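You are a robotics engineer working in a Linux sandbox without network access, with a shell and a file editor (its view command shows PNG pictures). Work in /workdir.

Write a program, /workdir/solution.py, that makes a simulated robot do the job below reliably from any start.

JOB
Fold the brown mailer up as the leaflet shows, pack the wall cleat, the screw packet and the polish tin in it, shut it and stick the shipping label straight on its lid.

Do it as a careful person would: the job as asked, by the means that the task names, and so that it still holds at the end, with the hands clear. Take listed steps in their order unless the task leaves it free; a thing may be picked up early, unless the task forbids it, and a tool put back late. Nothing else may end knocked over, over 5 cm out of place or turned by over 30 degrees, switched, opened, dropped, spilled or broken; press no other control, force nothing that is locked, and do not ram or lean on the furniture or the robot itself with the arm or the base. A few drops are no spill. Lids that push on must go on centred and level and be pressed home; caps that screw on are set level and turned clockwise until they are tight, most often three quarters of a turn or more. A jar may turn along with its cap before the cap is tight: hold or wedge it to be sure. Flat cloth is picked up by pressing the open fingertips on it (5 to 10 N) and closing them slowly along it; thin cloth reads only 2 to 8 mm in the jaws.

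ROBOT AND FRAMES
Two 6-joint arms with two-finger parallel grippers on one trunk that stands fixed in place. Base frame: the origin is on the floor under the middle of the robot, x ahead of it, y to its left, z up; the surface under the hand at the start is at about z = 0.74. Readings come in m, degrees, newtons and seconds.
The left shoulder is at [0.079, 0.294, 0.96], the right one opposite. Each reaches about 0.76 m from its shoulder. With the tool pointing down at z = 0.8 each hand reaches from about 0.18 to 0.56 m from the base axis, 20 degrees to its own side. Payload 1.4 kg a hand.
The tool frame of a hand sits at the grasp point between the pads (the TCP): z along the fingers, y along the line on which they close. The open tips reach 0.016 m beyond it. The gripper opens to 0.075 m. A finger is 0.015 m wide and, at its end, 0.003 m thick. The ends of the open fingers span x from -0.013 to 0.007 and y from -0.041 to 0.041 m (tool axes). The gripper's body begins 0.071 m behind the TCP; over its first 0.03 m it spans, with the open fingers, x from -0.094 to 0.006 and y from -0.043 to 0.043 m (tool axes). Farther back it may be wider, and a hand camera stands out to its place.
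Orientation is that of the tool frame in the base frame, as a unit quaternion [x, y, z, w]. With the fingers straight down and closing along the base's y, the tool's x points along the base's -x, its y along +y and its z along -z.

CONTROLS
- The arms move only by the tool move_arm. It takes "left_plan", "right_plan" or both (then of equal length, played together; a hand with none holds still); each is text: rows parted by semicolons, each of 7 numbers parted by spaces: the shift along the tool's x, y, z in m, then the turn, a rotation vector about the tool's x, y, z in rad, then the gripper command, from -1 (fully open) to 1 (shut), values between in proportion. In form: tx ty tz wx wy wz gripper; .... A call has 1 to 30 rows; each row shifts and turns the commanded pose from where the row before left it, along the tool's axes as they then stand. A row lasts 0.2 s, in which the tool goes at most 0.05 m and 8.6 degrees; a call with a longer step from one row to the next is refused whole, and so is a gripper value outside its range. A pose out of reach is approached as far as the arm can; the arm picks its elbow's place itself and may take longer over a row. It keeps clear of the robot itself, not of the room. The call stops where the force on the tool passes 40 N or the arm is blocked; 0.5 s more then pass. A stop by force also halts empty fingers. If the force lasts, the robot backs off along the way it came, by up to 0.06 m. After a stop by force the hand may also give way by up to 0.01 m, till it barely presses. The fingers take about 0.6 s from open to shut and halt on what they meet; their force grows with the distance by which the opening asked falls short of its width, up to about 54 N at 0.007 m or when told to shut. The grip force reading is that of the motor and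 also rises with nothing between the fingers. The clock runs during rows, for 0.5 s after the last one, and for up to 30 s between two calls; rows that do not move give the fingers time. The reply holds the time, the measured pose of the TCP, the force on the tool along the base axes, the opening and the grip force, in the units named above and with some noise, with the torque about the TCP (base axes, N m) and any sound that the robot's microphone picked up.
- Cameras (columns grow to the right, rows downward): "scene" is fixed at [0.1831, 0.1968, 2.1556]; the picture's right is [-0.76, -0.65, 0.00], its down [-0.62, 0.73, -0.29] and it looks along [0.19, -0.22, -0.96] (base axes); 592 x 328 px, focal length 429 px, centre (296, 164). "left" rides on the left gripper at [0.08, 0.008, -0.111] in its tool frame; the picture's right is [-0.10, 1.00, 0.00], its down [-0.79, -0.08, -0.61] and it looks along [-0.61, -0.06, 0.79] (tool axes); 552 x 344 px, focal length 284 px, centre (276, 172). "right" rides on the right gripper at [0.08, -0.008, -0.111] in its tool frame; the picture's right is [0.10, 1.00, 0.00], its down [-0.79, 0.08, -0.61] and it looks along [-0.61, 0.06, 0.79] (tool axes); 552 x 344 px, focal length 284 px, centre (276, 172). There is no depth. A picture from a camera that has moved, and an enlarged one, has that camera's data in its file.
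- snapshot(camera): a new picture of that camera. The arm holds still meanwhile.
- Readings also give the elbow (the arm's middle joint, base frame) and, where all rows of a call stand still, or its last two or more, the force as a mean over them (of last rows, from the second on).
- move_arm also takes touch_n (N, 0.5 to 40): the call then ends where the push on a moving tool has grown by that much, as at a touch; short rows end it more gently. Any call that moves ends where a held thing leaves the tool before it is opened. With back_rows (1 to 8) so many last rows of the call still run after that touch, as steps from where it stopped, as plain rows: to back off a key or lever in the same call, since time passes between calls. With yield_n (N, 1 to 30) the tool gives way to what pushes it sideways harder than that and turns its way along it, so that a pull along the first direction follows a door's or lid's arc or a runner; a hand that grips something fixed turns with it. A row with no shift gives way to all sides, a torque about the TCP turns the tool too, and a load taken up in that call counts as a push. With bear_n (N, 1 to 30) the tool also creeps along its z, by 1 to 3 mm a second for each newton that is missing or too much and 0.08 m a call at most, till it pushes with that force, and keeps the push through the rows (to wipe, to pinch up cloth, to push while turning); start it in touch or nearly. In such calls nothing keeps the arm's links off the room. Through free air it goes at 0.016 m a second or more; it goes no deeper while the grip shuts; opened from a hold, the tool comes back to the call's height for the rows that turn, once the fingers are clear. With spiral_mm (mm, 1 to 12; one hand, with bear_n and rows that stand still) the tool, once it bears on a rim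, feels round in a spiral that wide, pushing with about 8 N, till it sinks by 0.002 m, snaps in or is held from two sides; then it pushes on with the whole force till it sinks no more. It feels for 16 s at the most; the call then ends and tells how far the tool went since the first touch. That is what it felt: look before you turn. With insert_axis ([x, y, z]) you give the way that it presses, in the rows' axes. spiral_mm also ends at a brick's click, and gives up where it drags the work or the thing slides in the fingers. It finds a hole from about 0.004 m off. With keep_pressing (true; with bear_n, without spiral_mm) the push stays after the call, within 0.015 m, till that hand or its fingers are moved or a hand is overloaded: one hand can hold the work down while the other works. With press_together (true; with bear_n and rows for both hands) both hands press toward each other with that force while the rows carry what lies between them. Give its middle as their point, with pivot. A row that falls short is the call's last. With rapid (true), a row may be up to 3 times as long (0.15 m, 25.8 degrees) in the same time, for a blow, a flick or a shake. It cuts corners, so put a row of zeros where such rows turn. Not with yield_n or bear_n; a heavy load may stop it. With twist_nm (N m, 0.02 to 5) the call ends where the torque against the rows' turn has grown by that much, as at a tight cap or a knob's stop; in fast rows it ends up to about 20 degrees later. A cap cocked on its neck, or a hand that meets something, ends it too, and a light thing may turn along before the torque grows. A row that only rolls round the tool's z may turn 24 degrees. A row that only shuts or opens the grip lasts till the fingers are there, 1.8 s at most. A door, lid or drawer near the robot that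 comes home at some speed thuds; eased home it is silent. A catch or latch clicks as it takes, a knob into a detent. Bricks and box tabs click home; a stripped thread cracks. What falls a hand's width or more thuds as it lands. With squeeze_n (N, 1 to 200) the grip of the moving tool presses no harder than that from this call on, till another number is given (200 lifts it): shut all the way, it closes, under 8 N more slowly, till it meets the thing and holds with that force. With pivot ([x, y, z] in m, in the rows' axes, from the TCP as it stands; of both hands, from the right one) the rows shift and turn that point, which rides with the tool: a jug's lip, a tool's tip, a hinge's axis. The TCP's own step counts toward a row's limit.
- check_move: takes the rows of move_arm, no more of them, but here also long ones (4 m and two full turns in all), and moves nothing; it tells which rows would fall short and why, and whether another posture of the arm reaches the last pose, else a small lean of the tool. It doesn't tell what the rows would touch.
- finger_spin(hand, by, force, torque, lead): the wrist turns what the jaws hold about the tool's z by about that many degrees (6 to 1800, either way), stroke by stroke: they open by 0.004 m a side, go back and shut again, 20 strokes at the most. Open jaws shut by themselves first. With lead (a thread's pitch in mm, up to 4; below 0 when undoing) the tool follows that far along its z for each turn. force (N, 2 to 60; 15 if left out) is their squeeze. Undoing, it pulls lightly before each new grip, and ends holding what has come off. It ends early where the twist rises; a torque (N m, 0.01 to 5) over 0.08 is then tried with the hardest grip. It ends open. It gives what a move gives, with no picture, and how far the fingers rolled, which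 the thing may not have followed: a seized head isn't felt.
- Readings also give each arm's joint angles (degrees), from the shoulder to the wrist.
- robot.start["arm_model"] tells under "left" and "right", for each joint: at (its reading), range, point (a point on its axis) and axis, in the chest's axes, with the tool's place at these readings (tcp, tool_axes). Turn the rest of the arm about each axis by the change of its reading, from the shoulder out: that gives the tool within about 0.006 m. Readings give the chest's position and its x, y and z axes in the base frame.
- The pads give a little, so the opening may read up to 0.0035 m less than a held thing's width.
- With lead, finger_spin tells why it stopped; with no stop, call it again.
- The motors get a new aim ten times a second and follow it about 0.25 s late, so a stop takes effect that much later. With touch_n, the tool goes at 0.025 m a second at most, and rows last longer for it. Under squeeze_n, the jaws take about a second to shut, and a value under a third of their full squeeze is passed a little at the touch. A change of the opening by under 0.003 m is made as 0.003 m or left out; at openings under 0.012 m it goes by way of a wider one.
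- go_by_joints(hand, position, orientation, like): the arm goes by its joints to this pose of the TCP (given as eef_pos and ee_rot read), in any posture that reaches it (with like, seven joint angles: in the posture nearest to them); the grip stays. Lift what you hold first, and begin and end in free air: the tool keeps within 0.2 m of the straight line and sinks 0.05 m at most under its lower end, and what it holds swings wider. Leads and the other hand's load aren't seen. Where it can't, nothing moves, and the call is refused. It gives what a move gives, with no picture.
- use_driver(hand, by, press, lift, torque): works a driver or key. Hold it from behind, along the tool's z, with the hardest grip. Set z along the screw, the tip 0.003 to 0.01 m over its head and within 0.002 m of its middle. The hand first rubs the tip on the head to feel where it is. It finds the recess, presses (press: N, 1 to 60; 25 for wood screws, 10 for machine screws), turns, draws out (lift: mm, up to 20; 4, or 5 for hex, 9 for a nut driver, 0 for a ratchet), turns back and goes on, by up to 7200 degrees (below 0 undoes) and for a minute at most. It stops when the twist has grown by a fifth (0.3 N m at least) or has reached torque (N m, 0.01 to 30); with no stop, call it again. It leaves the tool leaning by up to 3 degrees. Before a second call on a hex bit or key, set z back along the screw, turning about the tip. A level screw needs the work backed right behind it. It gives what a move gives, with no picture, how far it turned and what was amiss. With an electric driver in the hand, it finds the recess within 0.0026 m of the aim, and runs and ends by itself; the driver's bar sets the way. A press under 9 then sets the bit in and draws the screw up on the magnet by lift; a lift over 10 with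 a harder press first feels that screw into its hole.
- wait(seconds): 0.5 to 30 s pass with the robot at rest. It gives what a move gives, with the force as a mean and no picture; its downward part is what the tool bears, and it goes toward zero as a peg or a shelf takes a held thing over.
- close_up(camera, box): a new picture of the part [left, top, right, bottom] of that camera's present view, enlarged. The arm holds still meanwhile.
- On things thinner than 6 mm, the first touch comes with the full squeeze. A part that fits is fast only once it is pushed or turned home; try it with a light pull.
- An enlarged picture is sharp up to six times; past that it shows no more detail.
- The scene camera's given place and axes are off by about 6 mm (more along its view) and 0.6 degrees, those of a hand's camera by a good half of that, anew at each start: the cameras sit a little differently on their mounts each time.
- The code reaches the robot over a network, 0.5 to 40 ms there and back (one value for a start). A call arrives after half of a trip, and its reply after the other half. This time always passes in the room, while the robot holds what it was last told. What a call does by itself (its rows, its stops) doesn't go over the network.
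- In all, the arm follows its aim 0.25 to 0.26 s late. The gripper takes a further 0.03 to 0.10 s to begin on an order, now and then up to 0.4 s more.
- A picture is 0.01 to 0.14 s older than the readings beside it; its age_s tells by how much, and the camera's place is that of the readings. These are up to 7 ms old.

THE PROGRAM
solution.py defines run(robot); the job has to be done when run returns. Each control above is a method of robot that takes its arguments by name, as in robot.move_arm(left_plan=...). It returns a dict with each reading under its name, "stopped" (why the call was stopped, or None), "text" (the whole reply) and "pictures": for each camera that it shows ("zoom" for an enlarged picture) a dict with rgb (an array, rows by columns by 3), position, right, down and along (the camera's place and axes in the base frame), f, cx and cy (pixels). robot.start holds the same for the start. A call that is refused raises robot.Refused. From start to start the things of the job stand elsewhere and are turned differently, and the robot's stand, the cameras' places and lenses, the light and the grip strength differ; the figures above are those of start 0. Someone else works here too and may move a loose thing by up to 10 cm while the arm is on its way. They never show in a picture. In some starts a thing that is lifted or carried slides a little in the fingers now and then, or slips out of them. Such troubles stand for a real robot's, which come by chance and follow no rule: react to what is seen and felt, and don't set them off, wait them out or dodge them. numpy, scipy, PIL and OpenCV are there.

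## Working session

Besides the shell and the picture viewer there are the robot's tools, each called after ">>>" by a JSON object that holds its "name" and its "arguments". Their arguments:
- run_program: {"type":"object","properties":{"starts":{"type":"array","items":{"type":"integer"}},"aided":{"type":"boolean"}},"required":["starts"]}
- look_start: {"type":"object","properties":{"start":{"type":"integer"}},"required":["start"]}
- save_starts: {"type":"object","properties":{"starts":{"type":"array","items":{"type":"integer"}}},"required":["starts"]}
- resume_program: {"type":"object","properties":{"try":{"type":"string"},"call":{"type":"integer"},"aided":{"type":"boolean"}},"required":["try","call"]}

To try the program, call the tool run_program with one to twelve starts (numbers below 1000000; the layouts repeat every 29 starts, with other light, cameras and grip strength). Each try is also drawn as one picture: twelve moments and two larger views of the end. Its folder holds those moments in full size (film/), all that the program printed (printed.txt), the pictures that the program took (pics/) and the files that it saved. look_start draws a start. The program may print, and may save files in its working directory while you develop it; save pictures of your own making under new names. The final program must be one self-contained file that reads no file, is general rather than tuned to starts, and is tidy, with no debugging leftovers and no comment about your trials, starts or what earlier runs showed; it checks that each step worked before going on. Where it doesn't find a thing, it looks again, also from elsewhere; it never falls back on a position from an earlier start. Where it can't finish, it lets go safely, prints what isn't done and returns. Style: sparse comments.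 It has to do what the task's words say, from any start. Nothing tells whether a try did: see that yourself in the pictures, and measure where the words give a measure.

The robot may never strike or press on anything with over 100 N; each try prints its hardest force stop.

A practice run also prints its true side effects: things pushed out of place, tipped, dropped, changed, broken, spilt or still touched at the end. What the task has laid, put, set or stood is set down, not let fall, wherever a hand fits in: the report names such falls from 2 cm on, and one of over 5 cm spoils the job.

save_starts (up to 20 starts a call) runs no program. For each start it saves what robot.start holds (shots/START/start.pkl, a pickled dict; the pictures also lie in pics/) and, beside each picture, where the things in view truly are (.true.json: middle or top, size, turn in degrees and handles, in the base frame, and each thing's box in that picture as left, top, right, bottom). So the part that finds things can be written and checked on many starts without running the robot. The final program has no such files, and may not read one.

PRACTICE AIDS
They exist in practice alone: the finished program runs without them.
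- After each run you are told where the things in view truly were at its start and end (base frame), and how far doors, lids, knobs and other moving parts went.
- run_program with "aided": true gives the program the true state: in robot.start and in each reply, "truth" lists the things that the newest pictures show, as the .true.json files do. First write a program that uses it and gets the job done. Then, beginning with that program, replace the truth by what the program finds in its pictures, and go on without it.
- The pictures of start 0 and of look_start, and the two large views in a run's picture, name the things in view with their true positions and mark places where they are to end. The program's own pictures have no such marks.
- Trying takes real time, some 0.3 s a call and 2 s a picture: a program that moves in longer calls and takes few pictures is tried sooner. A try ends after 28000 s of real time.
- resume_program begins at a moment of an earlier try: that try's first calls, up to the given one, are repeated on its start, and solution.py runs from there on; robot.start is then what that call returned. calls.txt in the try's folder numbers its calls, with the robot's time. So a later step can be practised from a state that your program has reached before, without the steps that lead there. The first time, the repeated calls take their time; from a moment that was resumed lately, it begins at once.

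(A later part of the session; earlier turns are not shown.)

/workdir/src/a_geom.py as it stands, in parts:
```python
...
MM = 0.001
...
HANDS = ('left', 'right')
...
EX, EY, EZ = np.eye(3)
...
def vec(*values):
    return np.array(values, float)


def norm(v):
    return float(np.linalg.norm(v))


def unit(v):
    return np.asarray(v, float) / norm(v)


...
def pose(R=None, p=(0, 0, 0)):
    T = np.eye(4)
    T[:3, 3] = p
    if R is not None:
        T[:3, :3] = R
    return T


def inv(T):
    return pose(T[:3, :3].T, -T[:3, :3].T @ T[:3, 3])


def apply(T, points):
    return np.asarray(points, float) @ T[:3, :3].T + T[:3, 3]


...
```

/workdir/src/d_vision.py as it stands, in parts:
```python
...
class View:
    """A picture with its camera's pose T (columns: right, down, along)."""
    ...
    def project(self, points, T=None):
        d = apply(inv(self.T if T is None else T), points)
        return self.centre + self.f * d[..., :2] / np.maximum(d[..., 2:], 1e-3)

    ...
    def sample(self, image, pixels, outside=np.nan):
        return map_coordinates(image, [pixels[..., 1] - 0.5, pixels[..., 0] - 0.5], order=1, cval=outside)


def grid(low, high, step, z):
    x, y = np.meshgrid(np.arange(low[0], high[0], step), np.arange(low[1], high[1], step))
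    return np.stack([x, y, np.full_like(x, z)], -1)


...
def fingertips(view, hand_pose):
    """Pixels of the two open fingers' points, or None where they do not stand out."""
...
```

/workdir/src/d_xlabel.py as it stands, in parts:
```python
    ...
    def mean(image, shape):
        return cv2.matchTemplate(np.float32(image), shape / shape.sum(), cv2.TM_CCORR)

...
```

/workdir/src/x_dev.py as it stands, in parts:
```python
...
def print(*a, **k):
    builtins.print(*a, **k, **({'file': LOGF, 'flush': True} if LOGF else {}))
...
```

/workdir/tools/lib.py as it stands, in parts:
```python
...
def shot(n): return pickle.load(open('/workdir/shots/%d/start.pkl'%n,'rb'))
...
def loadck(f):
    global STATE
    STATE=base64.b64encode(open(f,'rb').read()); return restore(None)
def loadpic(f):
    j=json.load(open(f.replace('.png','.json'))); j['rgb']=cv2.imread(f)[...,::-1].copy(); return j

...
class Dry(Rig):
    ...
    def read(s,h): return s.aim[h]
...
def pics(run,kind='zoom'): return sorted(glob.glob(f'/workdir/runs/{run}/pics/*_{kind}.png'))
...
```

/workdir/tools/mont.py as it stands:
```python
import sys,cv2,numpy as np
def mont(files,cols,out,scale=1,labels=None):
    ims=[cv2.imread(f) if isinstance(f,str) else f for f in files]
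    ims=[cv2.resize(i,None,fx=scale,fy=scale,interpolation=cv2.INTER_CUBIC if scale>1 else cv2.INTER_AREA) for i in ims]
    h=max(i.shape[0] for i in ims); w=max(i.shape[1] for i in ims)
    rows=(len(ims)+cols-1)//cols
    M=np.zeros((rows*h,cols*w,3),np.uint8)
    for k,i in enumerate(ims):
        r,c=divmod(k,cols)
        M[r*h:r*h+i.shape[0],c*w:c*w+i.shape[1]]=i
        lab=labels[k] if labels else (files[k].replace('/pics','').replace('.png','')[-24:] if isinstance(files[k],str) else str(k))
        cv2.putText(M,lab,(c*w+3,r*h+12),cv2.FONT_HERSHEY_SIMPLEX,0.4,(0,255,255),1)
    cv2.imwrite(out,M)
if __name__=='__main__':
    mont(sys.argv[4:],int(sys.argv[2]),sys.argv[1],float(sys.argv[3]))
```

```bash
cd /workdir && cat src/d_vision.py src/d_wares.py src/d_xlabel.py
```

```text
# ---------------------------------------------------------------- seeing

MAT = vec(77, 90, 81)  # the colour to which the table's green mat is balanced


def greenness(rgb):
    return 1 - (rgb[..., 0] + rgb[..., 2] + 4) / (2 * rgb[..., 1] + 4)


def balance(rgb):
    """Channel gains that take out a camera's colour cast, or None where it sees too little of the mat."""
    smooth = cv2.GaussianBlur(rgb.astype(np.float32), (0, 0), 2)
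    mat = smooth[(greenness(smooth) > 0.08) & (smooth[..., 1] > 0.5 * np.median(smooth[..., 1]))]
    return MAT / np.median(mat, 0) if len(mat) > 4000 else None


class View:
    """A picture with its camera's pose T (columns: right, down, along)."""

    def __init__(self, picture, gain=None):
        self.rgb = picture['rgb'].astype(np.float32) * np.float32(1 if gain is None else gain)
        self.f, self.centre = picture['f'], vec(picture['cx'], picture['cy'])
        u, _, vt = np.linalg.svd(np.c_[picture['right'], picture['down'], picture['along']])
        self.given = pose(u @ vt, picture['position'])
        self.T = self.given
        self.size = vec(*self.rgb.shape[1::-1])
        smooth = cv2.GaussianBlur(self.rgb, (0, 0), 0.7)
        self.light = smooth.mean(2)
        self.warm = (smooth[..., 0] - smooth[..., 1]) / (self.light + 10)
        self.yellow = (smooth[..., 1] - smooth[..., 2]) / (self.light + 10)
        self.green = greenness(cv2.GaussianBlur(self.rgb, (0, 0), 1.2))

    def project(self, points, T=None):
        d = apply(inv(self.T if T is None else T), points)
        return self.centre + self.f * d[..., :2] / np.maximum(d[..., 2:], 1e-3)

    def rays(self, pixels):
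        d = (np.asarray(pixels, float) - self.centre) / self.f
        return np.concatenate([d, np.ones(d.shape[:-1] + (1,))], -1) @ self.T[:3, :3].T

    def on_level(self, pixels, z):
        d = self.rays(pixels)
        return self.T[:3, 3] + d * ((z - self.T[2, 3]) / d[..., 2:])

    def sample(self, image, pixels, outside=np.nan):
        return map_coordinates(image, [pixels[..., 1] - 0.5, pixels[..., 0] - 0.5], order=1, cval=outside)


def grid(low, high, step, z):
    x, y = np.meshgrid(np.arange(low[0], high[0], step), np.arange(low[1], high[1], step))
    return np.stack([x, y, np.full_like(x, z)], -1)


def stencil(outlines, yaw, step, half):
    shape = np.zeros((2 * half + 1,) * 2, np.uint8)
    for outline in outlines:
        corners = outline @ turn(EZ, yaw)[:2, :2].T / step + half
        cv2.fillPoly(shape, [np.round(corners * 16).astype(np.int32)], 1, shift=4)
    return shape.astype(np.float32)


def card_evidence(view, points):
    """1 where the picture shows card at these points, -1 where it shows the mat."""
    pixels = view.project(points)
    warm, yellow = view.sample(view.warm, pixels, 0), view.sample(view.yellow, pixels, 0)
    return np.float32((warm > 0.08) & (warm < 0.32) & (yellow > 0.1)) - (warm < -0.08)


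def shadows(view, mailer):
    """What each panel covers of the table for this camera, from the mailer's middle."""
    return {name: (view.on_level(view.project(corners), TABLE) - mailer.place[:3, 3])[:, :2]
            for name, corners in mailer.corners().items()}


def find_mailer(view, mailer, turns):
    """Best match of the mailer's shape, turned by one of these angles, to the card in view; and its score."""
    step, low, half = 4 * MM, vec(-0.3, -0.95), 100
    evidence = card_evidence(view, grid(low, (1.2, 0.85), step, TABLE))
    best = (None, -np.inf)
    for angle in turns:
        place = mailer.place @ pose(turn(EZ, angle))
        shape = stencil(shadows(view, Mailer(place, mailer.angles)).values(), 0, step, half)
        ring = cv2.dilate(shape, np.ones((9, 9), np.uint8)) - shape
        _, score, _, spot = cv2.minMaxLoc(cv2.matchTemplate(evidence, shape - ring, cv2.TM_CCORR))
        score /= shape.sum() + ring.sum()
        if score > best[1]:
            best = (Mailer(on_table(*(low + (vec(*spot) + half) * step), heading(place)), mailer.angles), score)
    return best


def fold_angle(view, mailer, name, angles):
    """The angle of a panel that best explains where card is seen; of equally good ones, the nearest to the expected."""
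    step, half = 2 * MM, 200
    evidence = card_evidence(view, grid((-half * step,) * 2, ((half + 0.5) * step,) * 2, step, 0) + mailer.place[:3, 3])
    evidence -= 0.4 * (evidence == 0)
    return max(angles, key=lambda angle: (stencil(shadows(view, mailer.folded({name: angle})).values(), 0, step, half)
                                          * evidence).sum() - 1.5 * abs(angle - mailer.angles[name]))


def rim_in_view(view, mailer, T):
    """The edge points that stand out against the background, and their outward normals."""
    frames = mailer.frames()
    stack = np.array([frames[name] for name in NAMES])[RIM_PANEL]
    points = np.einsum('nij,nj->ni', stack[:, :3, :3], RIM) + stack[:, :3, 3]
    out, up = np.einsum('nij,nj->ni', stack[:, :3, :3], RIM_OUT), stack[:, :3, 2]
    sight = T[:3, 3] - points
    lean = -np.sign((sight * out).sum(1) * (sight * up).sum(1))
    return points + up * (lean * CARD / 2)[:, None], out, up, frames


def edge_offsets(view, pixels, normals, span):
    """Along each normal, how far off the step from card colour to another lies, and its height."""
    s = np.arange(-span - 2, span + 2.01, 0.5)
    line = pixels[:, None] + s[:, None] * normals[:, None]
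    warm = view.sample(view.warm, line)
    lit = view.sample(view.light, line, 0) > 0.4 * np.percentile(view.light, 75)
    drop = np.nan_to_num(warm[:, :-4] - warm[:, 4:]) * (lit[:, :-4] & lit[:, 4:] & (warm[:, :-4] < 0.5))
    k, rows = np.clip(drop.argmax(1), 2, drop.shape[1] - 3), np.arange(len(pixels))
    near = np.stack([drop[rows, k + j] for j in range(-2, 3)], 1).clip(0) ** 2
    return s[2:-2][k] + 0.5 * (near @ np.arange(-2, 3)) / (near.sum(1) + 1e-9), drop[rows, k]


def fit_flat(views, mailer, spans, sd=(0.01, 0.05)):
    """Fits one camera's pose to the blank's outline: pose, its information matrix, points that fit."""
    T = start = views[0].T
    prior = np.diag(np.repeat(sd, 3) ** -2.0)
    flat = ~np.any([inside(panel[3], (RIM + 5 * MM * RIM_OUT)[:, :2]) for panel in PANELS.values()], 0)
    for span in spans:
        points, out, up, _ = rim_in_view(views[0], mailer, T)
        found = []
        for view in views:
            pixels = view.project(points, T)
            along = view.project(points + np.cross(up, out) * MM, T) - pixels
            normals = along[:, ::-1] * (1, -1) / (np.linalg.norm(along, axis=1)[:, None] + 1e-9)
            normals *= np.sign(((view.project(points + out * MM, T) - pixels) * normals).sum(1))[:, None]
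            offset, height = edge_offsets(view, pixels, normals, span)
            ok = flat & (height > 0.1)
            found.append((view, points[ok], normals[ok], ((pixels * normals).sum(1) + offset)[ok]))

        def misfit(T):
            return np.concatenate([(v.project(p, T) * n).sum(1) - aim for v, p, n, aim in found])

        for _ in range(4):
            r = misfit(T)
            J = np.stack([(misfit(T @ nudge(d)) - r) / 1e-5 for d in np.eye(6) * 1e-5], 1)
            w = 1 / (1 + (r / (0.15 * span)) ** 2) / (0.3 * span) ** 2
            info = J.T @ (J * w[:, None])
            T = T @ nudge(-np.linalg.solve(info + prior, J.T @ (w * r) + prior @ gap(start, T)))
    return T, info, int((np.abs(r) < 1).sum())


def fingertips(view, hand_pose):
    """Pixels of the two open fingers' points, or None where they do not stand out."""
    spots = []
    for side in (-1, 1):
        point = vec(5, side * 38.3, 16) * MM
        pixel, behind = view.project(apply(hand_pose, [point, point - EZ * 5 * MM + EY * side * MM]))
        scale = view.f / 284
        patch = pixel + grid((-16 * scale,) * 2, (16 * scale,) * 2, 0.25 * scale, 0)[..., :2]
        light = view.sample(view.light, patch, 255)
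        dark, bright = np.percentile(light, 3), np.percentile(light, 60)
        if bright < 1.6 * dark + 8:
            return None
        count, labels, stats, _ = cv2.connectedComponentsWithStats((light < (dark + bright) / 2).astype(np.uint8))
        finger = patch[labels == 1 + stats[1:, cv2.CC_STAT_AREA].argmax()]
        depth = finger @ unit(pixel - behind)
        spots.append(finger[depth > depth.max() - 1.5 * scale].mean(0))
    return np.array(spots)


def rim_points(mailer):
    frames = mailer.frames()
    stack = np.array([frames[name] for name in NAMES])[RIM_PANEL]
    return np.einsum('nij,nj->ni', stack[:, :3, :3], RIM) + stack[:, :3, 3]


def refit(views, mailer, free=(), spans=(20, 12, 6, 3, 2), sd=(0.01, 0.05, 15)):
    """Fits the mailer's place and the free panels' angles to its outline; also the share of it that fits."""
    spread = np.r_[sd[0], sd[0], sd[1], [sd[2]] * len(free)]

    def varied(x):
        return Mailer(mailer.place @ nudge(vec(x[0], x[1], 0, 0, 0, x[2])),
                      mailer.angles | {name: mailer.angles[name] + d for name, d in zip(free, x[3:])})

    x = np.zeros(len(spread))
    for span in spans:
        guess, found, expected = varied(x), [], 0
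        for view in views:
            points, out, up, frames = rim_in_view(view, guess, view.T)
            pixels = view.project(points)
            along = view.project(points + np.cross(up, out) * MM) - pixels
            normals = along[:, ::-1] * (1, -1) / (np.linalg.norm(along, axis=1)[:, None] + 1e-9)
            normals *= np.sign(((view.project(points + out * MM) - pixels) * normals).sum(1))[:, None]
            offset, height = edge_offsets(view, pixels, normals, span)
            eye = view.T[:3, 3]
            behind = view.on_level(pixels + normals * 4, TABLE - 5 * MM)
            ok = ~guess.hidden(eye, behind, frames)
            expected += ok.sum()
            ok &= height > 0.1
            found.append((view, ok, (points - rim_points(guess))[ok], normals[ok],
                          ((pixels * normals).sum(1) + offset)[ok]))

        def misfit(x):
            rim = rim_points(varied(x))
            return np.concatenate([(v.project(rim[ok] + d) * n).sum(1) - aim for v, ok, d, n, aim in found])

        for _ in range(3):
            r = misfit(x)
            J = np.stack([(misfit(x + d) - r) / 1e-3 for d in np.diag(spread) * 1e-3], 1)
            w = 1 / (1 + (r / (0.15 * span)) ** 2) / (0.3 * span) ** 2
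            x = x - spread * np.linalg.solve(J.T @ (J * w[:, None]) + np.eye(len(x)), J.T @ (w * r) + x / spread)
    return varied(x), (np.abs(r) < 1.2).sum() / (expected + 1)


ITEMS = {'wall cleat': (44, 130), 'screw packet': (48, 70), 'polish tin': (52, 52)}
THICK = 16 * MM


def item_outline(name):
    """Corners of an item's foot; x runs across its narrow side."""
    a, b = vec(*ITEMS[name]) * MM / 2
    if a == b:
        return np.array([(a * cosd(t), a * sind(t), 0) for t in range(0, 360, 15)])
    return vec((a, b, 0), (-a, b, 0), (-a, -b, 0), (a, -b, 0))


def item_mask(view, name):
    warm, yellow = view.warm, view.yellow
    mask = {'wall cleat': (warm > 0.27) & (yellow > 0.3 * warm) & (yellow < 0.85 * warm),
            'screw packet': yellow < -0.18,
            'polish tin': (warm > 0.35) & (yellow < 0.25 * warm)}[name].astype(np.uint8)
    kernel = np.ones((3, 3), np.uint8)
    return cv2.morphologyEx(cv2.morphologyEx(mask, cv2.MORPH_CLOSE, kernel), cv2.MORPH_OPEN, kernel)


def hull(points):
    return cv2.convexHull(np.float32(points))[:, 0]


def find_item(view, name, bench):
    """The pose of an item that lies flat on the table and how well its shape fits (0 to 1), or None."""
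    foot = item_outline(name)
    corners = np.vstack([foot, foot + EZ * THICK])
    area = cv2.contourArea(np.float32(foot[:, :2]))
    best = (None, 0)
    for contour in cv2.findContours(item_mask(view, name), cv2.RETR_EXTERNAL, cv2.CHAIN_APPROX_NONE)[0]:
        pixels = hull(contour[:, 0] + 0.5)
        if len(pixels) < 4 or view.rays(pixels)[:, 2].max() > -0.1:
            continue
        ground = np.float32(view.on_level(pixels, TABLE + THICK / 2)[:, :2])
        if not 0.6 < cv2.contourArea(ground) / area < 2.2:
            continue
        centre, (w, h), yaw = cv2.minAreaRect(ground)
        rim = np.concatenate([np.linspace(a, b, 1 + int(norm(b - a) / 2), endpoint=False)
                              for a, b in zip(pixels, np.roll(pixels, -1, 0))])

        def placed(x):
            return pose(turn(EZ, x[2]), (x[0] * MM, x[1] * MM, TABLE))

        def misfit(x):
            shape = hull(view.project(apply(placed(x), corners)))
            return [cv2.pointPolygonTest(shape, (float(u), float(v)), True) - 0.5 for u, v in rim]

        x = vec(centre[0] / MM, centre[1] / MM, yaw + 90 * (w > h))
        x += least_squares(lambda d: misfit(x + d - 100), np.full(3, 100.0), diff_step=1e-3, loss='soft_l1').x - 100
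        shape = hull(view.project(apply(placed(x), corners)))
        common = cv2.intersectConvexConvex(shape, pixels)[0]
        overlap = common / (cv2.contourArea(shape) + cv2.contourArea(pixels) - common)
        if overlap > best[1] and bench.holds(placed(x)):
            best = (placed(x), overlap)
    return best


LABEL = vec(92, 100) * MM
FEEDER = vec((-60, -31), (60, -31), (60, 91), (-60, 91)) * MM
FEEDER_TOP = TABLE + 0.075


def rectangle(size):
    return vec((-1, -1), (1, -1), (1, 1), (-1, 1)) * size / 2


def unprinted(view, at):
    """The picture's brightness with fine print at this place wiped out."""
    width = 2 * int(4 * MM * view.f / norm(at - view.T[:3, 3])) + 3
    return np.log(cv2.morphologyEx(view.light, cv2.MORPH_CLOSE, np.ones((width, width), np.uint8)) + 10)


def find_label(view, bench):
    """Best match for a white, printed label on a dark feeder on the mat: its pose, with y into the feeder."""
    step, half = 3 * MM, 46
    low = vec(bench.front, bench.right) - half * step
    pixels = view.project(grid(low, vec(bench.back, bench.left) + half * step, step, FEEDER_TOP))
    light = np.log(view.sample(view.light, pixels, 60) + 10).astype(np.float32)
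    white = cv2.morphologyEx(light, cv2.MORPH_CLOSE, np.ones((5, 5), np.uint8))
    green = view.sample(view.green, pixels, 0) > 0.06
    grey = ~green & (view.sample(view.warm, pixels, 1) < 0.09)

    def mean(image, shape):
        return cv2.matchTemplate(np.float32(image), shape / shape.sum(), cv2.TM_CCORR)

    best = (-np.inf, None)
    for yaw in range(-142, -37, 4):
        label, body, both, around = (stencil(outlines, yaw, step, half) for outlines in (
            [rectangle(LABEL - 0.006)], [FEEDER * 0.95], [rectangle(LABEL + 0.008)], [FEEDER * 1.25]))
        rest = body * (1 - both)
        match = ((mean(white, label) - mean(white, rest)) * np.minimum(mean(white - light, label) / 0.08, 1)
                 * mean(grey, label) * mean(grey, rest) ** 2 * mean(green, around * (1 - body) * (1 - both)))
        _, score, _, spot = cv2.minMaxLoc(match)
        if score > best[0]:
            best = (score, pose(turn(EZ, yaw), (*(low + (vec(*spot) + half) * step), FEEDER_TOP)))
    return best[1], best[0]


def fit_label(views, start, sd, spans=(8, 4, 2, 1.5)):
    """Fits a flat label's pose to its edges (spans in mm); also the share of the edges that fit."""
    corners = flat(rectangle(LABEL))
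    points = np.concatenate([np.linspace(a, b, 22)[1:-1] for a, b in zip(corners, np.roll(corners, -1, 0))])
    out = np.repeat([-EY, EX, EY, -EX], 20, 0)
    images = [unprinted(view, start[:3, 3]) for view in views]
    x = np.zeros(6)
    for span in spans:
        T, found = start @ nudge(x * sd), []
        for view, image in zip(views, images):
            s = np.arange(-span - 1, span + 1.01, 0.25)
            line = view.sample(image, view.project(apply(T, points[:, None] + s[:, None] * MM * out[:, None])))
            drop = np.nan_to_num(line[:, :-8] - line[:, 8:]).clip(0)
            peak = (drop * (drop > 0.7 * drop.max(1)[:, None])) ** 2
            offset = peak @ s[4:-4] / (peak.sum(1) + 1e-9)
            ok = drop.max(1) > 0.1
            found.append((view, view.rays(view.project(apply(T, points + offset[:, None] * MM * out)))[ok], ok))

        def misfit(x):
            back, r = inv(start @ nudge(x * sd)), []
            for view, rays, ok in found:
                eye, d = apply(back, view.T[:3, 3]), rays @ back[:3, :3].T
                r.append(((eye - d * eye[2] / d[:, 2:] - points[ok]) * out[ok]).sum(1) / MM)
            return np.concatenate(r)

        x = least_squares(lambda x: np.r_[misfit(x) / (0.2 * span), x], x, loss='cauchy').x
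    return start @ nudge(x * sd), (np.abs(misfit(x)) < 1.2).sum() / len(points) / len(views)


class Bench:
    """The free part of the table, up to the leaflet's foot, and the label on its feeder."""

    def __init__(self, views):
        step, low = 5 * MM, vec(0.1, -0.95)
        ground = grid(low, (1.15, 0.75), step, TABLE)
        mat, paper = np.zeros(ground.shape[:2], bool), np.ones(ground.shape[:2], bool)
        for view in views:
            pixels = view.project(ground)
            mat |= view.sample(view.green, pixels, 0) > 0.07
            paper &= (view.sample(view.light, pixels, 0) > 1.35 * MAT.mean()) & (view.sample(view.warm, pixels, 1) < 0.08)
        mat = cv2.morphologyEx(np.uint8(mat), cv2.MORPH_OPEN, np.ones((3, 3), np.uint8))
        x, y = ground[..., 0], ground[..., 1]
        mat &= np.abs(y - (y * mat).sum() / (mat.sum() + 1)) < 0.65
        xs, ys = x[0, mat.sum(0) > 15], y[mat.sum(1) > 15, 0]
        if len(xs) < 50 or len(ys) < 50:
            raise Trouble('the table is not to be seen')
        self.front, self.right, self.left = xs[0], ys[0], ys[-1]
        paper &= (x > self.front + 0.35) & (x < xs[-1]) & (y > self.right + 0.02) & (y < self.left - 0.02)
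        count, parts, stats, _ = cv2.connectedComponentsWithStats(np.uint8(paper))
        self.back = x[parts == 1 + stats[1:, cv2.CC_STAT_AREA].argmax()].min() if count > 1 else xs[-1]
        self.label, self.items = None, {}

    def holds(self, place):
        return self.front - 0.02 < place[0, 3] < self.back + 0.2 and self.right < place[1, 3] < self.left + 0.02

    def clearance(self, centres, radii):
        """The least room between spheres and the feeder, the leaflet and what stands on either side of the table."""
        x, y, z = centres.T
        rooms = [self.back + 0.35 * (z - TABLE) - x, y - self.right + 0.025,
                 np.max([self.left + 0.05 - y, self.front - 0.02 - x, z - np.where(x > 0.55, 1.0, 0.89)], 0)]
        if self.label is not None:
            p = apply(inv(self.label), centres)
            rooms.append(np.hypot(distance_to(FEEDER, p[:, :2]), p[:, 2].clip(0)))
        return (np.min(rooms, 0) - radii).min()
```

```bash
cd /workdir && cat tools/lib.py tools/show.sh tools/sub.py tools/log.py; ls runs | tail -12; ls runs/080_start0 runs/080_start0/pics | head -80; head -40 runs/080_start0/log.txt
```

```text
import glob,pickle,json,sys,os
sys.path.insert(0,'/workdir/tools')
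for _f in sorted(glob.glob('/workdir/src/[a-w]_*.py'))+['/workdir/src/x_dev.py']:
    exec(compile(open(_f).read(),_f,'exec'))
from mont import mont
def shot(n): return pickle.load(open('/workdir/shots/%d/start.pkl'%n,'rb'))
def truth(n): return {t['name']:t for t in json.load(open(sorted(glob.glob('/workdir/shots/%d/pics/*scene*.true.json'%n))[0]))['things']}
def loadck(f):
    global STATE
    STATE=base64.b64encode(open(f,'rb').read()); return restore(None)
def loadpic(f):
    j=json.load(open(f.replace('.png','.json'))); j['rgb']=cv2.imread(f)[...,::-1].copy(); return j

# ---- offline collision model
def _seg(a,b,n): return np.linspace(np.array(a,float),np.array(b,float),n)
def _finger():
    P=[]
    for z in list(np.arange(16,-20,-4.0))+list(np.arange(-20,-65,-7.0)):
        xm=np.interp(-z,[-16,-8,0,12,24,35,42,49,54,64],[-6,-12,-22,-34,-46,-58,-68,-82,-94,-94]); t=np.interp(-z,[-16,55],[2.5,20])
        for x in np.linspace(xm,6,max(2,int((6-xm)/10)+1)):
            P+= [(x,0,z),(x,t,z)]
    return np.array(P)
FING=_finger()
BODY=np.array([(x,y,z) for x in np.linspace(-94,6,8) for y in np.linspace(-45,45,7) for z in (-64,-80,-95)]
  +[(-44+30*cosd(a),30*sind(a),z) for a in range(0,360,30) for z in (-105,-125,-145)]
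  +[(80+a,b,-111+c) for a in (-15,15) for b in (-21,0,21) for c in (-15,15)]+[(x,y,-111) for x in range(-10,80,12) for y in (-6,6)],float)
def hand_pts(T,w,fingers=True):
    F=[FING*(1,s,1)+(0,s*w*500,0) for s in (-1,1)]
    if fingers=='only': return apply(T,np.vstack(F)*MM)
    if not fingers: F=[f[f[:,2]<-20] for f in F]
    return apply(T,np.vstack(F+[BODY])*MM)
def arm_balls(arm,T):
    q,_=arm.inverse(arm.to_read(T)); _,(s,e,p,w),R4=arm.chain(q)
    C=np.vstack([_seg(e,p,7),_seg(p,w,3),w+R4[:,2]*0.04,w+R4[:,2]*0.075,w-R4[:,2]*0.02]); return C,np.r_[[0.035]*7,[0.038]*3,0.033,0.033,0.03]
def poly_dist(o,p):
    a,b=o,np.roll(o,-1,0); d=b-a
    t=np.clip(((p[:,None]-a)*d).sum(-1)/(d*d).sum(-1),0,1)
    return np.linalg.norm(p[:,None]-a-t[...,None]*d,axis=-1).min(1)*~inside(o,p)
def panel_gaps(m,P,r=0,names=None):
    fr=m.frames(); out={}
    for n in names or NAMES:
        q=apply(inv(fr[n]),P); out[n]=float((np.hypot(poly_dist(PANELS[n][3],q[:,:2]),q[:,2]-CARD/2)-CARD/2-r).min())*1000
    return out
def body_gap(P,r=0): return float((np.maximum(P[:,0]-0.162,P[:,2]-0.862)-r).min())*1000
def report(arm,T,w,m=None,skip=(),fingers=True):
    H=hand_pts(T,w,fingers); C,r=arm_balls(arm,T)
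    o=dict(room=arm.room(arm.to_read(T)),table=min((hand_pts(T,w,False)[:,2]-TABLE).min(),(C[:,2]-r-TABLE).min())*1000,body=min(body_gap(H),body_gap(C[5:],r[5:])))
    if m is not None:
        names=[n for n in NAMES if n not in skip]
        g=panel_gaps(m,H,names=names); g2=panel_gaps(m,C,r,names=names); g={k:min(g[k],g2[k]) for k in g}
        k=min(g,key=g.get); o[k]=g[k]
    return o
def fmt(o): return ' '.join('%s=%.0f'%kv for kv in o.items())
def arms_gap(arms,Ts,ws):
    S=[]
    for h in HANDS:
        H=hand_pts(Ts[h],ws[h]); C,r=arm_balls(arms[h],Ts[h]); S.append((np.vstack([H,C]),np.r_[np.zeros(len(H)),r]))
    from scipy.spatial.distance import cdist
    return float((cdist(S[0][0],S[1][0])-S[0][1][:,None]-S[1][1]).min())*1000
def draw(m,hands,eye,at,arms=None,f=700,size=(460,360),label=''):
    """hands: list of (hand,T,w); eye, at in mailer mm"""
    eye,at=m.at(*eye),m.at(*at); z=unit(at-eye); x=unit(np.cross(z,EZ if abs(z[2])<0.99 else m.way(0,1))); C=inv(pose(np.c_[x,np.cross(z,x),z],eye))
    im=np.full((size[1],size[0],3),(90,120,80),np.uint8); zb=np.full(im.shape[:2],0.0)
    U,V=np.meshgrid((np.arange(size[0])-size[0]/2)/f,(np.arange(size[1])-size[1]/2)/f)
    def face(P,col):
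        q=apply(C,P); n=np.cross(q[1]-q[0],q[2]-q[0])
        for k in range(3,len(q)):
            if norm(n)<1e-9: n=np.cross(q[1]-q[0],q[k]-q[0])
        if norm(n)<1e-12 or q[:,2].min()<0.02: return
        n=unit(n); px=np.round((q[:,:2]/q[:,2:]*f+np.array(size)/2)*16).astype(np.int32)
        mk=np.zeros(im.shape[:2],np.uint8); cv2.fillPoly(mk,[px],1,shift=4); cv2.polylines(mk,[px],True,2,shift=4)
        iz=(n[0]*U+n[1]*V+n[2])/(n@q[0]+1e-12); iz=np.clip(iz,1/q[:,2].max(),1/q[:,2].min()); ok=(mk>0)&(iz>zb-1e-4); zb[ok]=iz[ok]
        im[ok]=np.array(col)*(0.6+0.4*abs(n@unit((0.3,-0.5,-0.8)))); im[ok&(mk==2)]=np.array(col)*0.45
    def prism(T,A,B,col):
        A,B=apply(T,np.array(A,float)),apply(T,np.array(B,float)); face(A,col); face(B,col)
        for i in range(len(A)): face(np.array([A[i-1],A[i],B[i]]),col); face(np.array([A[i-1],B[i],B[i-1]]),col)
    def box(T,lo,hi,col): prism(T,*[[vec(x,y,z)*MM for x,y in ((lo[0],lo[1]),(hi[0],lo[1]),(hi[0],hi[1]),(lo[0],hi[1]))] for z in (lo[2],hi[2])],col)
    for n,T in m.frames().items():
        o=PANELS[n][3]
        for zz,col in ((0,(110,150,200)),(CARD,(130,190,235))): face(apply(T,np.c_[o,np.full(len(o),zz)]),col)
    for h,T,w in hands:
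        col=(200,120,120) if h=='left' else (120,120,210)
        ol=[(6,16),(-6,16),(-22,0),(-58,-35),(-94,-54),(-94,-64),(6,-64)]
        for s in (-1,1): prism(T,[vec(x,s*w*500,z)*MM for x,z in ol],[vec(x,s*(w*500+2.5+(16-z)*17.5/71),z)*MM for x,z in ol],col)
        box(T,(-94,-45,-95),(6,45,-64),col); box(T,(-70,-26,-190),(-18,26,-95),col); box(T,(66,-14,-125),(94,14,-97),(60,60,60)); box(T,(-18,-4,-115),(66,4,-107),(60,60,60))
    cv2.putText(im,label,(3,size[1]-5),cv2.FONT_HERSHEY_SIMPLEX,0.4,(255,255,255),1)
    return im
ARMS={h:Arm(h,shot(16)) for h in HANDS}

class Dry(Rig):
    """offline rig: prints least room and gaps per call"""
    def __init__(s,m=None,skip=(),quiet=False):
        s.arm={h:Arm(h,shot(16)) for h in HANDS}; s.aim={h:parked(h) for h in HANDS}; s.grip=dict.fromkeys(HANDS,-1.0); s.m=m; s.skip=skip; s.n=0; s.worst={}; s.quiet=quiet; s.shots=[]; s.bench=None
    def read(s,h): return s.aim[h]
    def force(s,h): return vec(0,0,18)
    def width(s,h): return (1-s.grip[h])/2*JAW
    def play(s,tracks,**o):
        W={}
        for k in range(max(map(len,tracks.values()))):
            ws={h:s.width(h) for h in HANDS}
            for h,t in tracks.items():
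                s.aim[h]=t[k][0]; ws[h]=(1-t[k][1])/2*JAW
            r={}
            for h in tracks:
                r.update({h[0]+':'+a:b for a,b in report(s.arm[h],s.aim[h],ws[h],s.m,s.skip,fingers=False).items()})
            r['arms']=arms_gap(s.arm,s.aim,ws)
            for a,b in r.items(): W[a]=min(W.get(a,1e9),b); s.worst[a]=min(s.worst.get(a,1e9),b)
        s.n+=1; s.shots.append([(h,s.aim[h].copy(),s.width(h)) for h in HANDS])
        bad={a:b for a,b in W.items() if b<(8 if 'room' in a else 20)}
        if bad and not s.quiet: print(' ',s.n,fmt(bad))
def dbg(*a,**k): pass
def dbl(*a,**k): pass
Dry.pause=lambda s,t:None
Dry.where=lambda s,h:s.goal(h)
def layout(n):
    s=shot(n); t=truth(n); p=s['pictures']['scene']; b=Bench([View(p,balance(p['rgb']))])
    for k in [n]+[k for k in map(int,os.listdir('/workdir/shots')) if k%29==n%29]:
        l=truth(k).get('shipping label')
        if l: break
    b.label=pose(turn(EZ,l['yaw']),l['centre']); m=t['brown mailer']
    b.items={k:on_table(*t[k]['centre'][:2],t[k]['yaw']+90*(t[k]['size'][0]>t[k]['size'][1])) for k in ITEMS if k in t}
    return b,Mailer(on_table(*m['centre'][:2],m['yaw'])),b.items
def dbg_note(*a,**k): pass
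dbg_travel=dbg_seen=dbg_item=dbg_label=dbg_note
def overlay(v,m,col=(0,255,255)):
    im=np.ascontiguousarray(v.rgb.clip(0,255).astype(np.uint8)[...,::-1])
    for c in m.corners().values(): cv2.polylines(im,[np.round(v.project(c)*16).astype(np.int32)],True,col,1,cv2.LINE_AA,4)
    return im
def pics(run,kind='zoom'): return sorted(glob.glob(f'/workdir/runs/{run}/pics/*_{kind}.png'))
def sview(rig,f):
    v=View(loadpic(f),rig.gain['scene']); v.T=rig.scene.T; return v
#!/bin/bash
# show.sh run [grep pattern]
grep -v '^ *File\|^    \|\^^\|sight \|^Traceback' runs/$1*/log.txt | grep -E "${2:-.}" | cut -c1-${3:-210}
def sub(p,*pairs):
    p='/workdir/src/'+p; s=open(p).read()
    for a,b in pairs:
        assert s.count(a)==1,(p,a,s.count(a)); s=s.replace(a,b)
    open(p,'w').write(s)
def between(p,a,b,new):
    p='/workdir/src/'+p; s=open(p).read(); i=s.index(a); j=s.index(b,i) if b else len(s)
    open(p,'w').write(s[:i]+new+s[j:])
exec(open('/workdir/tools/lib.py').read())
L=pickle.load(open(sys.argv[1]+'/log.pkl','rb')); h=sys.argv[2]; a,b=int(sys.argv[3]),int(sys.argv[4])
rig,st=loadck(sorted(glob.glob(sys.argv[1]+'/ck_*.pkl')+sys.argv[5:])[0])
for n,aim,r,o in L:
    if a<=n<=b:
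        rig.reply=r; W=rig.where(h); G=rig.arm[h].to_true(aim[h])
        print(n,r['time_s'],'aim',apply(G,TIP)*1000,'is',apply(W,TIP)*1000,'rot',np.degrees(gap(G,W)[3:]),'z',W[:3,2]*100,'F',rig.force(h),'w%.1f'%(rig.width(h)*1000),o or '')
074_start6
075_start5
075_start6
076_start6
077_start5
077_start6
078_start5
079_start5
080_start0
080_start1
080_start2
080_start3
runs/080_start0:
calls.txt
ck_1.pkl
film
film.png
log.pkl
log.txt
pics
printed.txt
solution.py

runs/080_start0/pics:
000_left.json
000_left.png
000_right.json
000_right.png
000_scene.json
000_scene.png
002_scene.json
002_scene.png
004_scene.json
004_scene.png
005_zoom.json
005_zoom.png
008_scene.json
008_scene.png
009_zoom.json
009_zoom.png
011_left.json
011_left.png
014_left.json
014_left.png
016_left.json
016_left.png
019_left.json
019_left.png
021_left.json
021_left.png
023_left.json
023_left.png
026_left.json
026_left.png
028_left.json
028_left.png
032_right.json
032_right.png
034_right.json
034_right.png
037_right.json
037_right.png
039_right.json
039_right.png
042_right.json
042_right.png
044_right.json
044_right.png
046_right.json
046_right.png
049_right.json
049_right.png
051_zoom.json
051_zoom.png
054_left.json
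054_left.png
055_scene.json
055_scene.png
056_zoom.json
056_zoom.png
058_left.json
058_left.png
074_left.json
074_left.png
075_scene.json
075_scene.png
076_zoom.json
076_zoom.png
078_left.json
078_left.png
092_left.json
092_left.png
[5] label 1.00 [ 534.1 -388.7] -80.6
[9] survey 0.88 368
[11] sight left 214 True
[13] sight left 95 True
[15] sight left 131 True
[17] sight left 209 True
[19] sight left 209 True
[21] sight left 195 True
[23] sight left 173 True
[25] sight left 237 True
[28] sight right 240 False
[30] sight right 75 True
[32] sight right 116 False
[34] sight right 207 False
[36] sight right 191 False
[38] sight right 201 True
[40] sight right 132 False
[42] sight right 224 False
[44] seen [418.  -70.2] -73.2 0.82 | (421 -71 -73 0) 
[44] calib [8, 8] 3.1 [ 0.3  0.   0.4  0.2  0.5 -3.9] [-0.9  0.4  0.8 -1.6 -2.7  7.7] [-0.6  0.5  0.8] [-11.9   3.5  -2.1] [ 0.4 -5.1] [-0.  -0.   0.   0.   0.   0.2]
CK 1 44 t 49.5
[47]    cleat 0.89 [394.5 233.6] 84 | [398. 234. 748.] -96.0
[47]   packet 0.93 [589. 203.] 37 | [592. 203. 748.] -143.0
[47]   sh tin 0.91 [387.1 318.6] 95 | [391. 313. 748.] -163.0
[48] seen [417.9 -70.2] -73.2 0.83 | (421 -71 -73 0) 
[48] stage wall cleat [495. 357.]
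[50]    cleat 0.91 [394.3 236.4] 85 | [398. 234. 748.] -96.0
[52] low [-5.4 -1.  -0.1] [-4.6  0.3  5.7]
[53] held 43.3
[58] set [0.2 0.6 1.6] [-3.2 -0.6  1.4]
[63]    cleat 0.90 [497.1 360.1] 90 | [503. 356. 748.] -90.0
[63]   packet 0.93 [588.9 202.8] 37 | [592. 203. 748.] -143.0
[63]   sh tin 0.91 [385.9 318. ] 97 | [391. 313. 748.] -163.0
[64] seen [417.9 -70.3] -73.2 0.81 | (421 -71 -73 0) 
[64] stage screw packet [505. 287.]
[66]   packet 0.96 [588.9 203.9] 37 | [592. 203. 748.] -143.0
[68] low [-3.5  1.3  1.5] [0.1 0.9 2.1]
[69] held 47.5
[73] set [-1.  -1.4  3.9] [-1.2 -0.4  2. ]
[78]    cleat 0.89 [497.9 361.5] 91 | [503. 356. 748.] -90.0
```

```bash
cd /workdir && mkdir -p v && cat > /tmp/t1.py <<'E'
exec(open('/workdir/tools/lib.py').read())
rig,st=loadck('runs/080_start0/ck_1.pkl')
ims=[]
for f in pics('080_start0','right')[:9]:
    v=View(loadpic(f),rig.gain['right']); arm=rig.arm['right']
    v.read=v.given@inv(arm.camera); v.hand=v.read; v.T=v.hand@arm.camera
    s=fingertips(v,v.hand)
    im=np.ascontiguousarray(v.rgb.clip(0,255).astype(np.uint8)[...,::-1])
    for side in (-1,1):
        p=v.project(apply(v.hand,vec(5,side*38.3,16)*MM)); cv2.circle(im,tuple(int(a) for a in p),16,(255,0,0),1)
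    if s is not None:
        for p in s: cv2.circle(im,tuple(int(a) for a in p),3,(0,0,255),1)
    print(f[-14:],s)
    ims.append(im)
cv2.imwrite('v/a.png',np.vstack([np.hstack(ims[i:i+3]) for i in (0,3,6)]))
E
python3 /tmp/t1.py
```

```text
/000_right.png None
/032_right.png None
/034_right.png [[206.2 113.7]
 [345.3 149. ]]
/037_right.png None
/039_right.png None
/042_right.png None
/044_right.png [[205.3 113.6]
 [345.4 149.1]]
/046_right.png None
/049_right.png None
```

View /workdir/v/a.png

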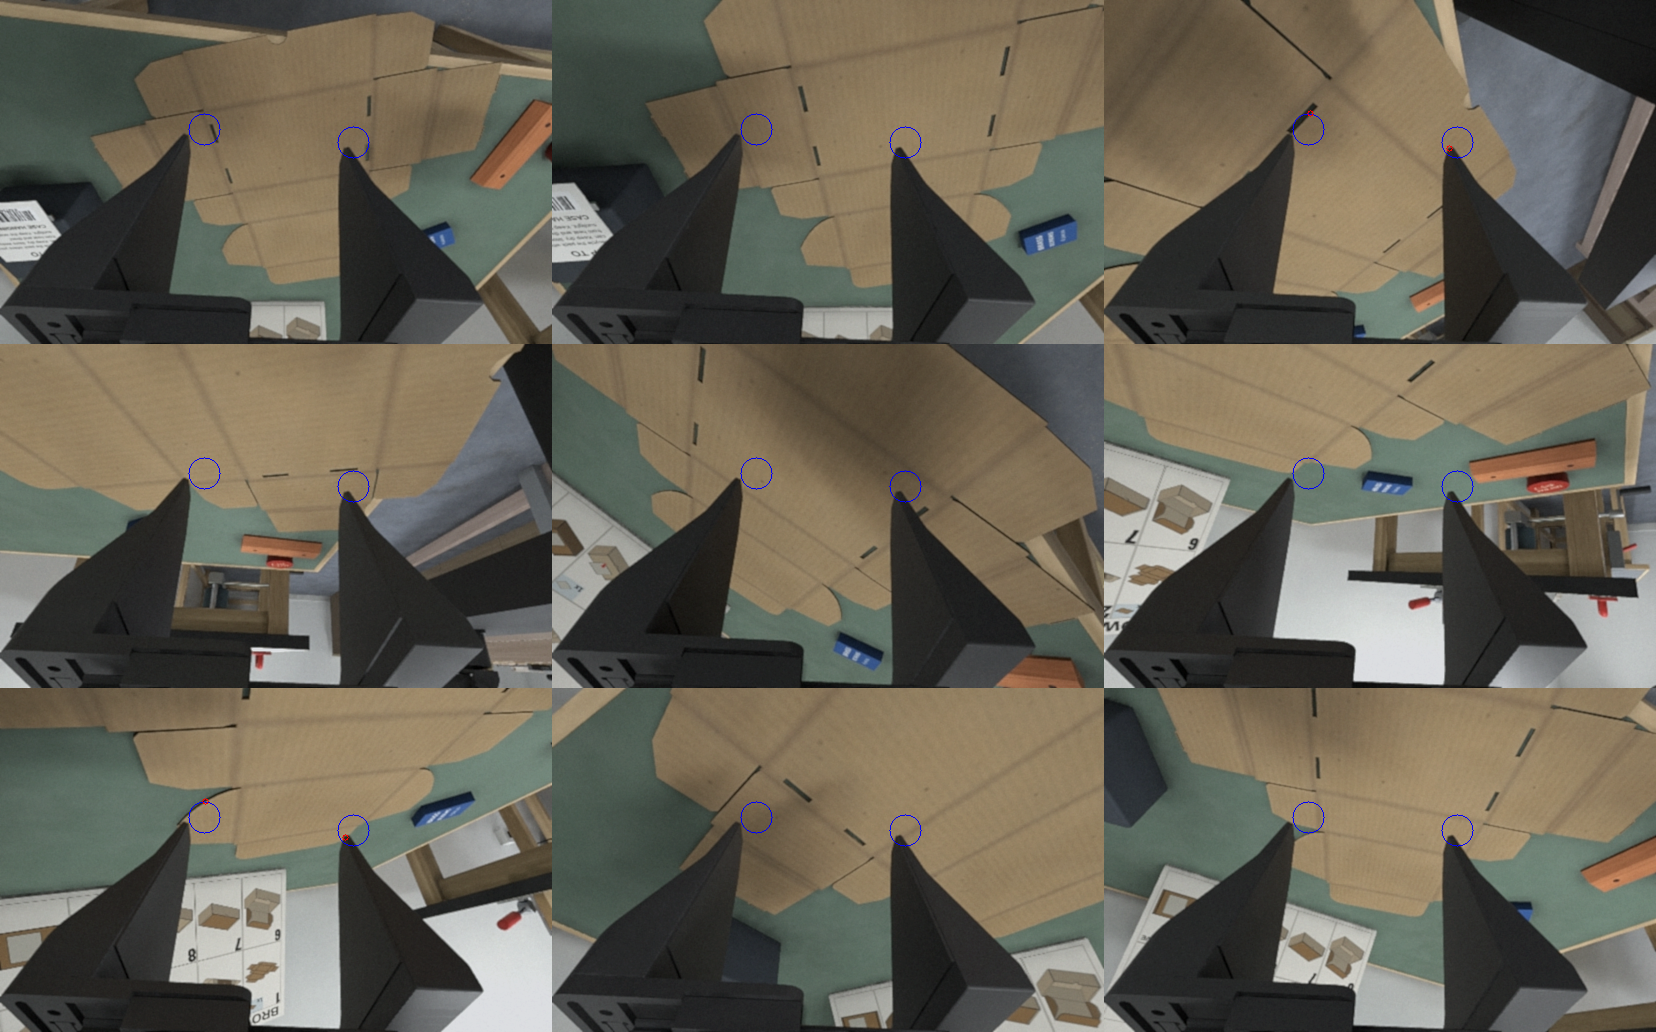

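```bash
cd /workdir && cat > /tmp/t1.py <<'E'
exec(open('/workdir/tools/lib.py').read())
def tips2(light,view,hand_pose,R=30):
    spots=[];pred=[]
    for side in (-1, 1):
        point = vec(5, side * 38.3, 16) * MM
        pixel, behind = view.project(apply(hand_pose, [point, point - EZ * 5 * MM + EY * side * MM]))
        scale = view.f / 284
        patch = pixel + grid((-R * scale,) * 2, (R * scale,) * 2, 0.25 * scale, 0)[..., :2]
        l = view.sample(light, patch, 255)
        dark, bright = np.percentile(l, 2), np.percentile(l, 60)
        count, labels, stats, _ = cv2.connectedComponentsWithStats((l < (dark + bright) / 2).astype(np.uint8))
        finger = patch[labels == 1 + stats[1:, cv2.CC_STAT_AREA].argmax()]
        depth = finger @ unit(pixel - behind)
        spots.append(finger[depth > depth.max() - 1.5 * scale].mean(0)); pred.append(pixel)
    return np.array(spots),np.array(pred)
for n in sorted(map(int,os.listdir('shots')))[:40]:
    s=shot(n); o=[]
    for h in HANDS:
        v=View(s['pictures'][h]); T=pose(Rotation.from_quat(s[h+'_ee_rot']).as_matrix(), s[h+'_eef_pos'])
        a,b=tips2(v.light,v,T)
        o.append('%s f%.0f w%.1f %s sc %.3f'%(h[0],v.f,s[h+'_grip_width']*1000,(a-b).ravel().round(0),norm(a[0]-a[1])/norm(b[0]-b[1])))
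    print(n,*o)
E
python3 /tmp/t1.py; grep -h calib runs/0[5-8]*/log.txt | sort -u | cut -c1-200
```

```text
0 l f284 w74.9 [ 1. -1.  2.  0.] sc 1.008 r f284 w74.9 [-18.   6.  -8.   7.] sc 1.069
1 l f284 w75.0 [ 4.  9. -9.  6.] sc 0.915 r f284 w75.0 [ 5. -8.  3.  0.] sc 0.990
2 l f284 w75.0 [-5.  3.  3.  1.] sc 1.053 r f284 w75.0 [-11.  -4.  -4.  -4.] sc 1.050
3 l f284 w75.0 [  4.  -2. -29.  -9.] sc 0.781 r f284 w75.0 [-18. -28.  -0.   1.] sc 1.153
4 l f284 w74.9 [-4. -1. -4. -1.] sc 1.000 r f284 w74.9 [-19.  -2. -16.  -1.] sc 1.018
5 l f284 w74.9 [ 2. -9.  9. -9.] sc 1.048 r f284 w74.9 [ -8. -22.  -6.   6.] sc 1.050
6 l f284 w75.0 [4. 8. 5. 8.] sc 1.008 r f284 w75.0 [2. 7. 5. 8.] sc 1.019
7 l f284 w74.9 [  1.   0. -14.   8.] sc 0.896 r f284 w74.9 [-8. -6.  4. -5.] sc 1.083
8 l f284 w75.0 [-5.  7. -5.  6.] sc 1.005 r f284 w75.0 [8. 2. 9. 2.] sc 1.009
9 l f284 w75.1 [10. -8. 15. -9.] sc 1.030 r f284 w75.1 [-1.  7. -4.  7.] sc 0.981
10 l f284 w74.9 [13. -8.  8.  2.] sc 0.964 r f284 w74.9 [17.  4. -1.  4.] sc 0.875
11 l f284 w74.9 [2. 6. 5. 5.] sc 1.020 r f284 w74.9 [ 29. -29. -29.  -9.] sc 0.649
12 l f284 w75.0 [ 3. -2. -2. -1.] sc 0.966 r f284 w75.0 [-13.  -2.  -3.  -1.] sc 1.066
13 l f284 w75.0 [-6.  6. -4.  6.] sc 1.008 r f284 w75.0 [-7. -2. -2. -5.] sc 1.030
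14 l f284 w75.0 [ -2. -17.  -1.   0.] sc 1.000 r f284 w75.0 [ -8. -30.  -1.  -1.] sc 1.084
15 l f284 w74.9 [-2.  4.  5.  3.] sc 1.050 r f284 w74.9 [-2.  3.  2.  4.] sc 1.026
16 l f284 w75.1 [-1. -3. -2. -4.] sc 0.998 r f284 w75.1 [-5. -3. -8. -2.] sc 0.985
17 l f284 w75.0 [ 29. -29. -29. -23.] sc 0.604 r f284 w75.0 [-1.  5.  3.  5.] sc 1.030
18 l f284 w75.0 [-7.  1. -5.  1.] sc 1.017 r f284 w75.0 [ 7. -1.  3. -1.] sc 0.979
19 l f284 w75.0 [ 2.  5. -0.  4.] sc 0.987 r f284 w75.0 [-1. -3. -4. -3.] sc 0.980
20 l f284 w75.0 [ 0. -5.  7. -6.] sc 1.043 r f284 w75.0 [-2. -1. -4.  1.] sc 0.988
21 l f284 w75.0 [-13. -29.  -7.   7.] sc 1.049 r f284 w75.0 [-3.  8. -4.  7.] sc 0.989
22 l f284 w74.9 [ 2.  2. -1.  3.] sc 0.975 r f284 w74.9 [ 3. -1.  1. -1.] sc 0.988
23 l f284 w75.0 [ 0. -2. -2. -2.] sc 0.985 r f284 w75.0 [0. 1. 7. 2.] sc 1.046
24 l f284 w75.1 [ 3. -1.  3. -1.] sc 1.000 r f284 w75.1 [10. -3.  3. -2.] sc 0.953
25 l f284 w75.0 [-13.  -0.  -1.  -2.] sc 1.082 r f284 w75.0 [ 8. -5. 11. -6.] sc 1.020
26 l f284 w75.0 [ 1. -0.  4. -1.] sc 1.021 r f284 w75.0 [1. 5. 6. 4.] sc 1.037
27 l f284 w75.0 [-3.  4. -4.  6.] sc 0.995 r f284 w75.0 [  7. -18.  -3.   6.] sc 0.962
28 l f284 w75.0 [-18. -18. -29. -23.] sc 0.926 r f284 w75.0 [-2. -0.  7.  2.] sc 1.057
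104 l f284 w75.1 [ 29. -29. -29. -19.] sc 0.604 r f284 w75.1 [-6. -5. -8. -5.] sc 0.992
110 l f284 w74.9 [-3. -4.  0. -5.] sc 1.024 r f284 w74.9 [ 5. -1. -1. -1.] sc 0.962
120 l f284 w74.9 [ 1. -3. 13. -4.] sc 1.077 r f284 w74.9 [-10.  -8.  -0.  -7.] sc 1.063
133 l f284 w74.9 [ 29. -29. -29. -22.] sc 0.605 r f284 w74.9 [-0. -3.  1. -2.] sc 1.010
139 l f284 w75.0 [5. 7. 8. 7.] sc 1.024 r f284 w75.0 [-1.  2.  2.  4.] sc 1.018
150 l f284 w75.0 [1. 8. 0. 8.] sc 0.995 r f284 w75.0 [ -4. -29.   1.   6.] sc 1.075
161 l f284 w75.0 [-9. -2. -9. -3.] sc 0.999 r f284 w75.0 [13. -0.  4. -0.] sc 0.942
172 l f284 w74.9 [-1. -1.  0. -1.] sc 1.010 r f284 w74.9 [-2. -5.  5. -4.] sc 1.045
183 l f284 w74.9 [4. 3. 1. 4.] sc 0.977 r f284 w74.9 [-10.  -4.  -9.  -4.] sc 1.007
194 l f284 w74.9 [-2.  4. -4.  6.] sc 0.985 r f284 w74.9 [-1. -6.  3. -4.] sc 1.028
205 l f284 w75.0 [ -5.  -0.  -9. -29.] sc 1.009 r f284 w75.0 [-2. -6. -3. -5.] sc 0.996
[44] calib [8, 8] 0.64 [-0.  -0.5  0.6 -2.8 -1.6  0.3] [-2.  -0.8  1.  -1.2 -2.8  0.9] [-2.4 -3.2 -0.1] [-1.3 -3.2  1. ] [-0.2 -0.7] [-0. -0.  0.  0.  0.  0.]
[44] calib [8, 8] 0.65 [-0.1 -0.5  0.5 -2.7 -1.6  0.3] [-2.1 -0.8  1.  -1.1 -2.8  0.8] [-2.3 -3.2 -0.1] [-1.2 -3.4  1.8] [-0.3 -0.4] [-0. -0.  0.  0.  0.  0.]
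[44] calib [8, 8] 0.66 [-0.1 -0.5  0.6 -2.8 -1.5  0.3] [-2.  -0.7  0.8 -1.  -2.8  0.9] [-2.3 -3.1 -0. ] [-1.1 -3.4  1.7] [-0.2 -0.7] [ 0.  -0.   0.   0.   0.   0.1]
[44] calib [8, 8] 0.66 [-0.2 -0.5  0.6 -2.8 -1.5  0.3] [-2.  -0.6  0.8 -1.  -2.8  0.8] [-2.3 -3.2 -0.1] [-1.1 -3.4  1.7] [-0.1 -0.6] [-0. -0.  0.  0.  0.  0.]
[44] calib [8, 8] 0.84 [ 0.9 -0.6  0.9 -1.8 -0.7 -2. ] [-1.3  0.2  0.8  1.5  0.3  0.1] [-2.1 -3.5 -1.8] [0.  0.3 6.3] [-0.1  0.7] [-0.   0.1  0.   0.   0.   0.6]
[44] calib [8, 8] 3.1 [ 0.3  0.   0.4  0.2  0.5 -3.9] [-0.9  0.4  0.8 -1.6 -2.7  7.7] [-0.6  0.5  0.8] [-11.9   3.5  -2.1] [ 0.4 -5.1] [-0.  -0.   0.   0.   0.   0.2]
[47] calib [8, 8] 0.71 [ 1.1 -0.5  0.9 -1.3  0.5  1. ] [-1.2  0.1  0.1  2.1  0.2  1.1] [-2.3  3.9  6. ] [ 1.3 -2.  -5.9] [-0.3  0.5] [-0.1  0.1  0.   0.   0.  -0.3]
[47] calib [8, 8] 0.71 [ 1.2 -0.5  0.8 -1.3  0.5  1. ] [-1.2 -0.   0.3  2.   0.2  1.1] [-2.4  3.9  6. ] [ 1.3 -1.8 -5.8] [-0.3  0.4] [-0.1  0.   0.   0.   0.  -0.3]
[47] calib [8, 8] 0.72 [ 1.1 -0.5  0.9 -1.3  0.5  1. ] [-1.2  0.   0.2  2.   0.2  1.1] [-2.4  3.9  6. ] [ 1.4 -1.9 -5.9] [-0.3  0.3] [-0.1  0.   0.   0.   0.  -0.3]
[47] calib [8, 8] 0.72 [ 1.1 -0.6  0.9 -1.3  0.5  1. ] [-1.2  0.1  0.2  2.   0.2  1.1] [-2.4  3.9  6. ] [ 1.3 -1.9 -5.9] [-0.3  0.4] [-0.1  0.   0.   0.   0.  -0.3]
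[47] calib [8, 8] 0.74 [-0.3  0.4 -0.   0.4 -0.5 -2.4] [-0.1 -0.6  0.9 -0.5  1.   2.8] [ 0.6 -1.4  6.2] [3.8 1.5 6.1] [ 0.5 -0.6] [-0.1 -0.   0.   0.   0.  -0.1]
[47] calib [8, 8] 0.88 [-1.3  0.6  0.8  3.6  0.7 -3.3] [-0.7 -0.4  1.1  1.4 -3.9  1.8] [-2.2 -5.1 -3.1] [-1.5  0.9 -2.9] [0. 1.] [ 0.1  0.   0.   0.   0.  -0.1]
```

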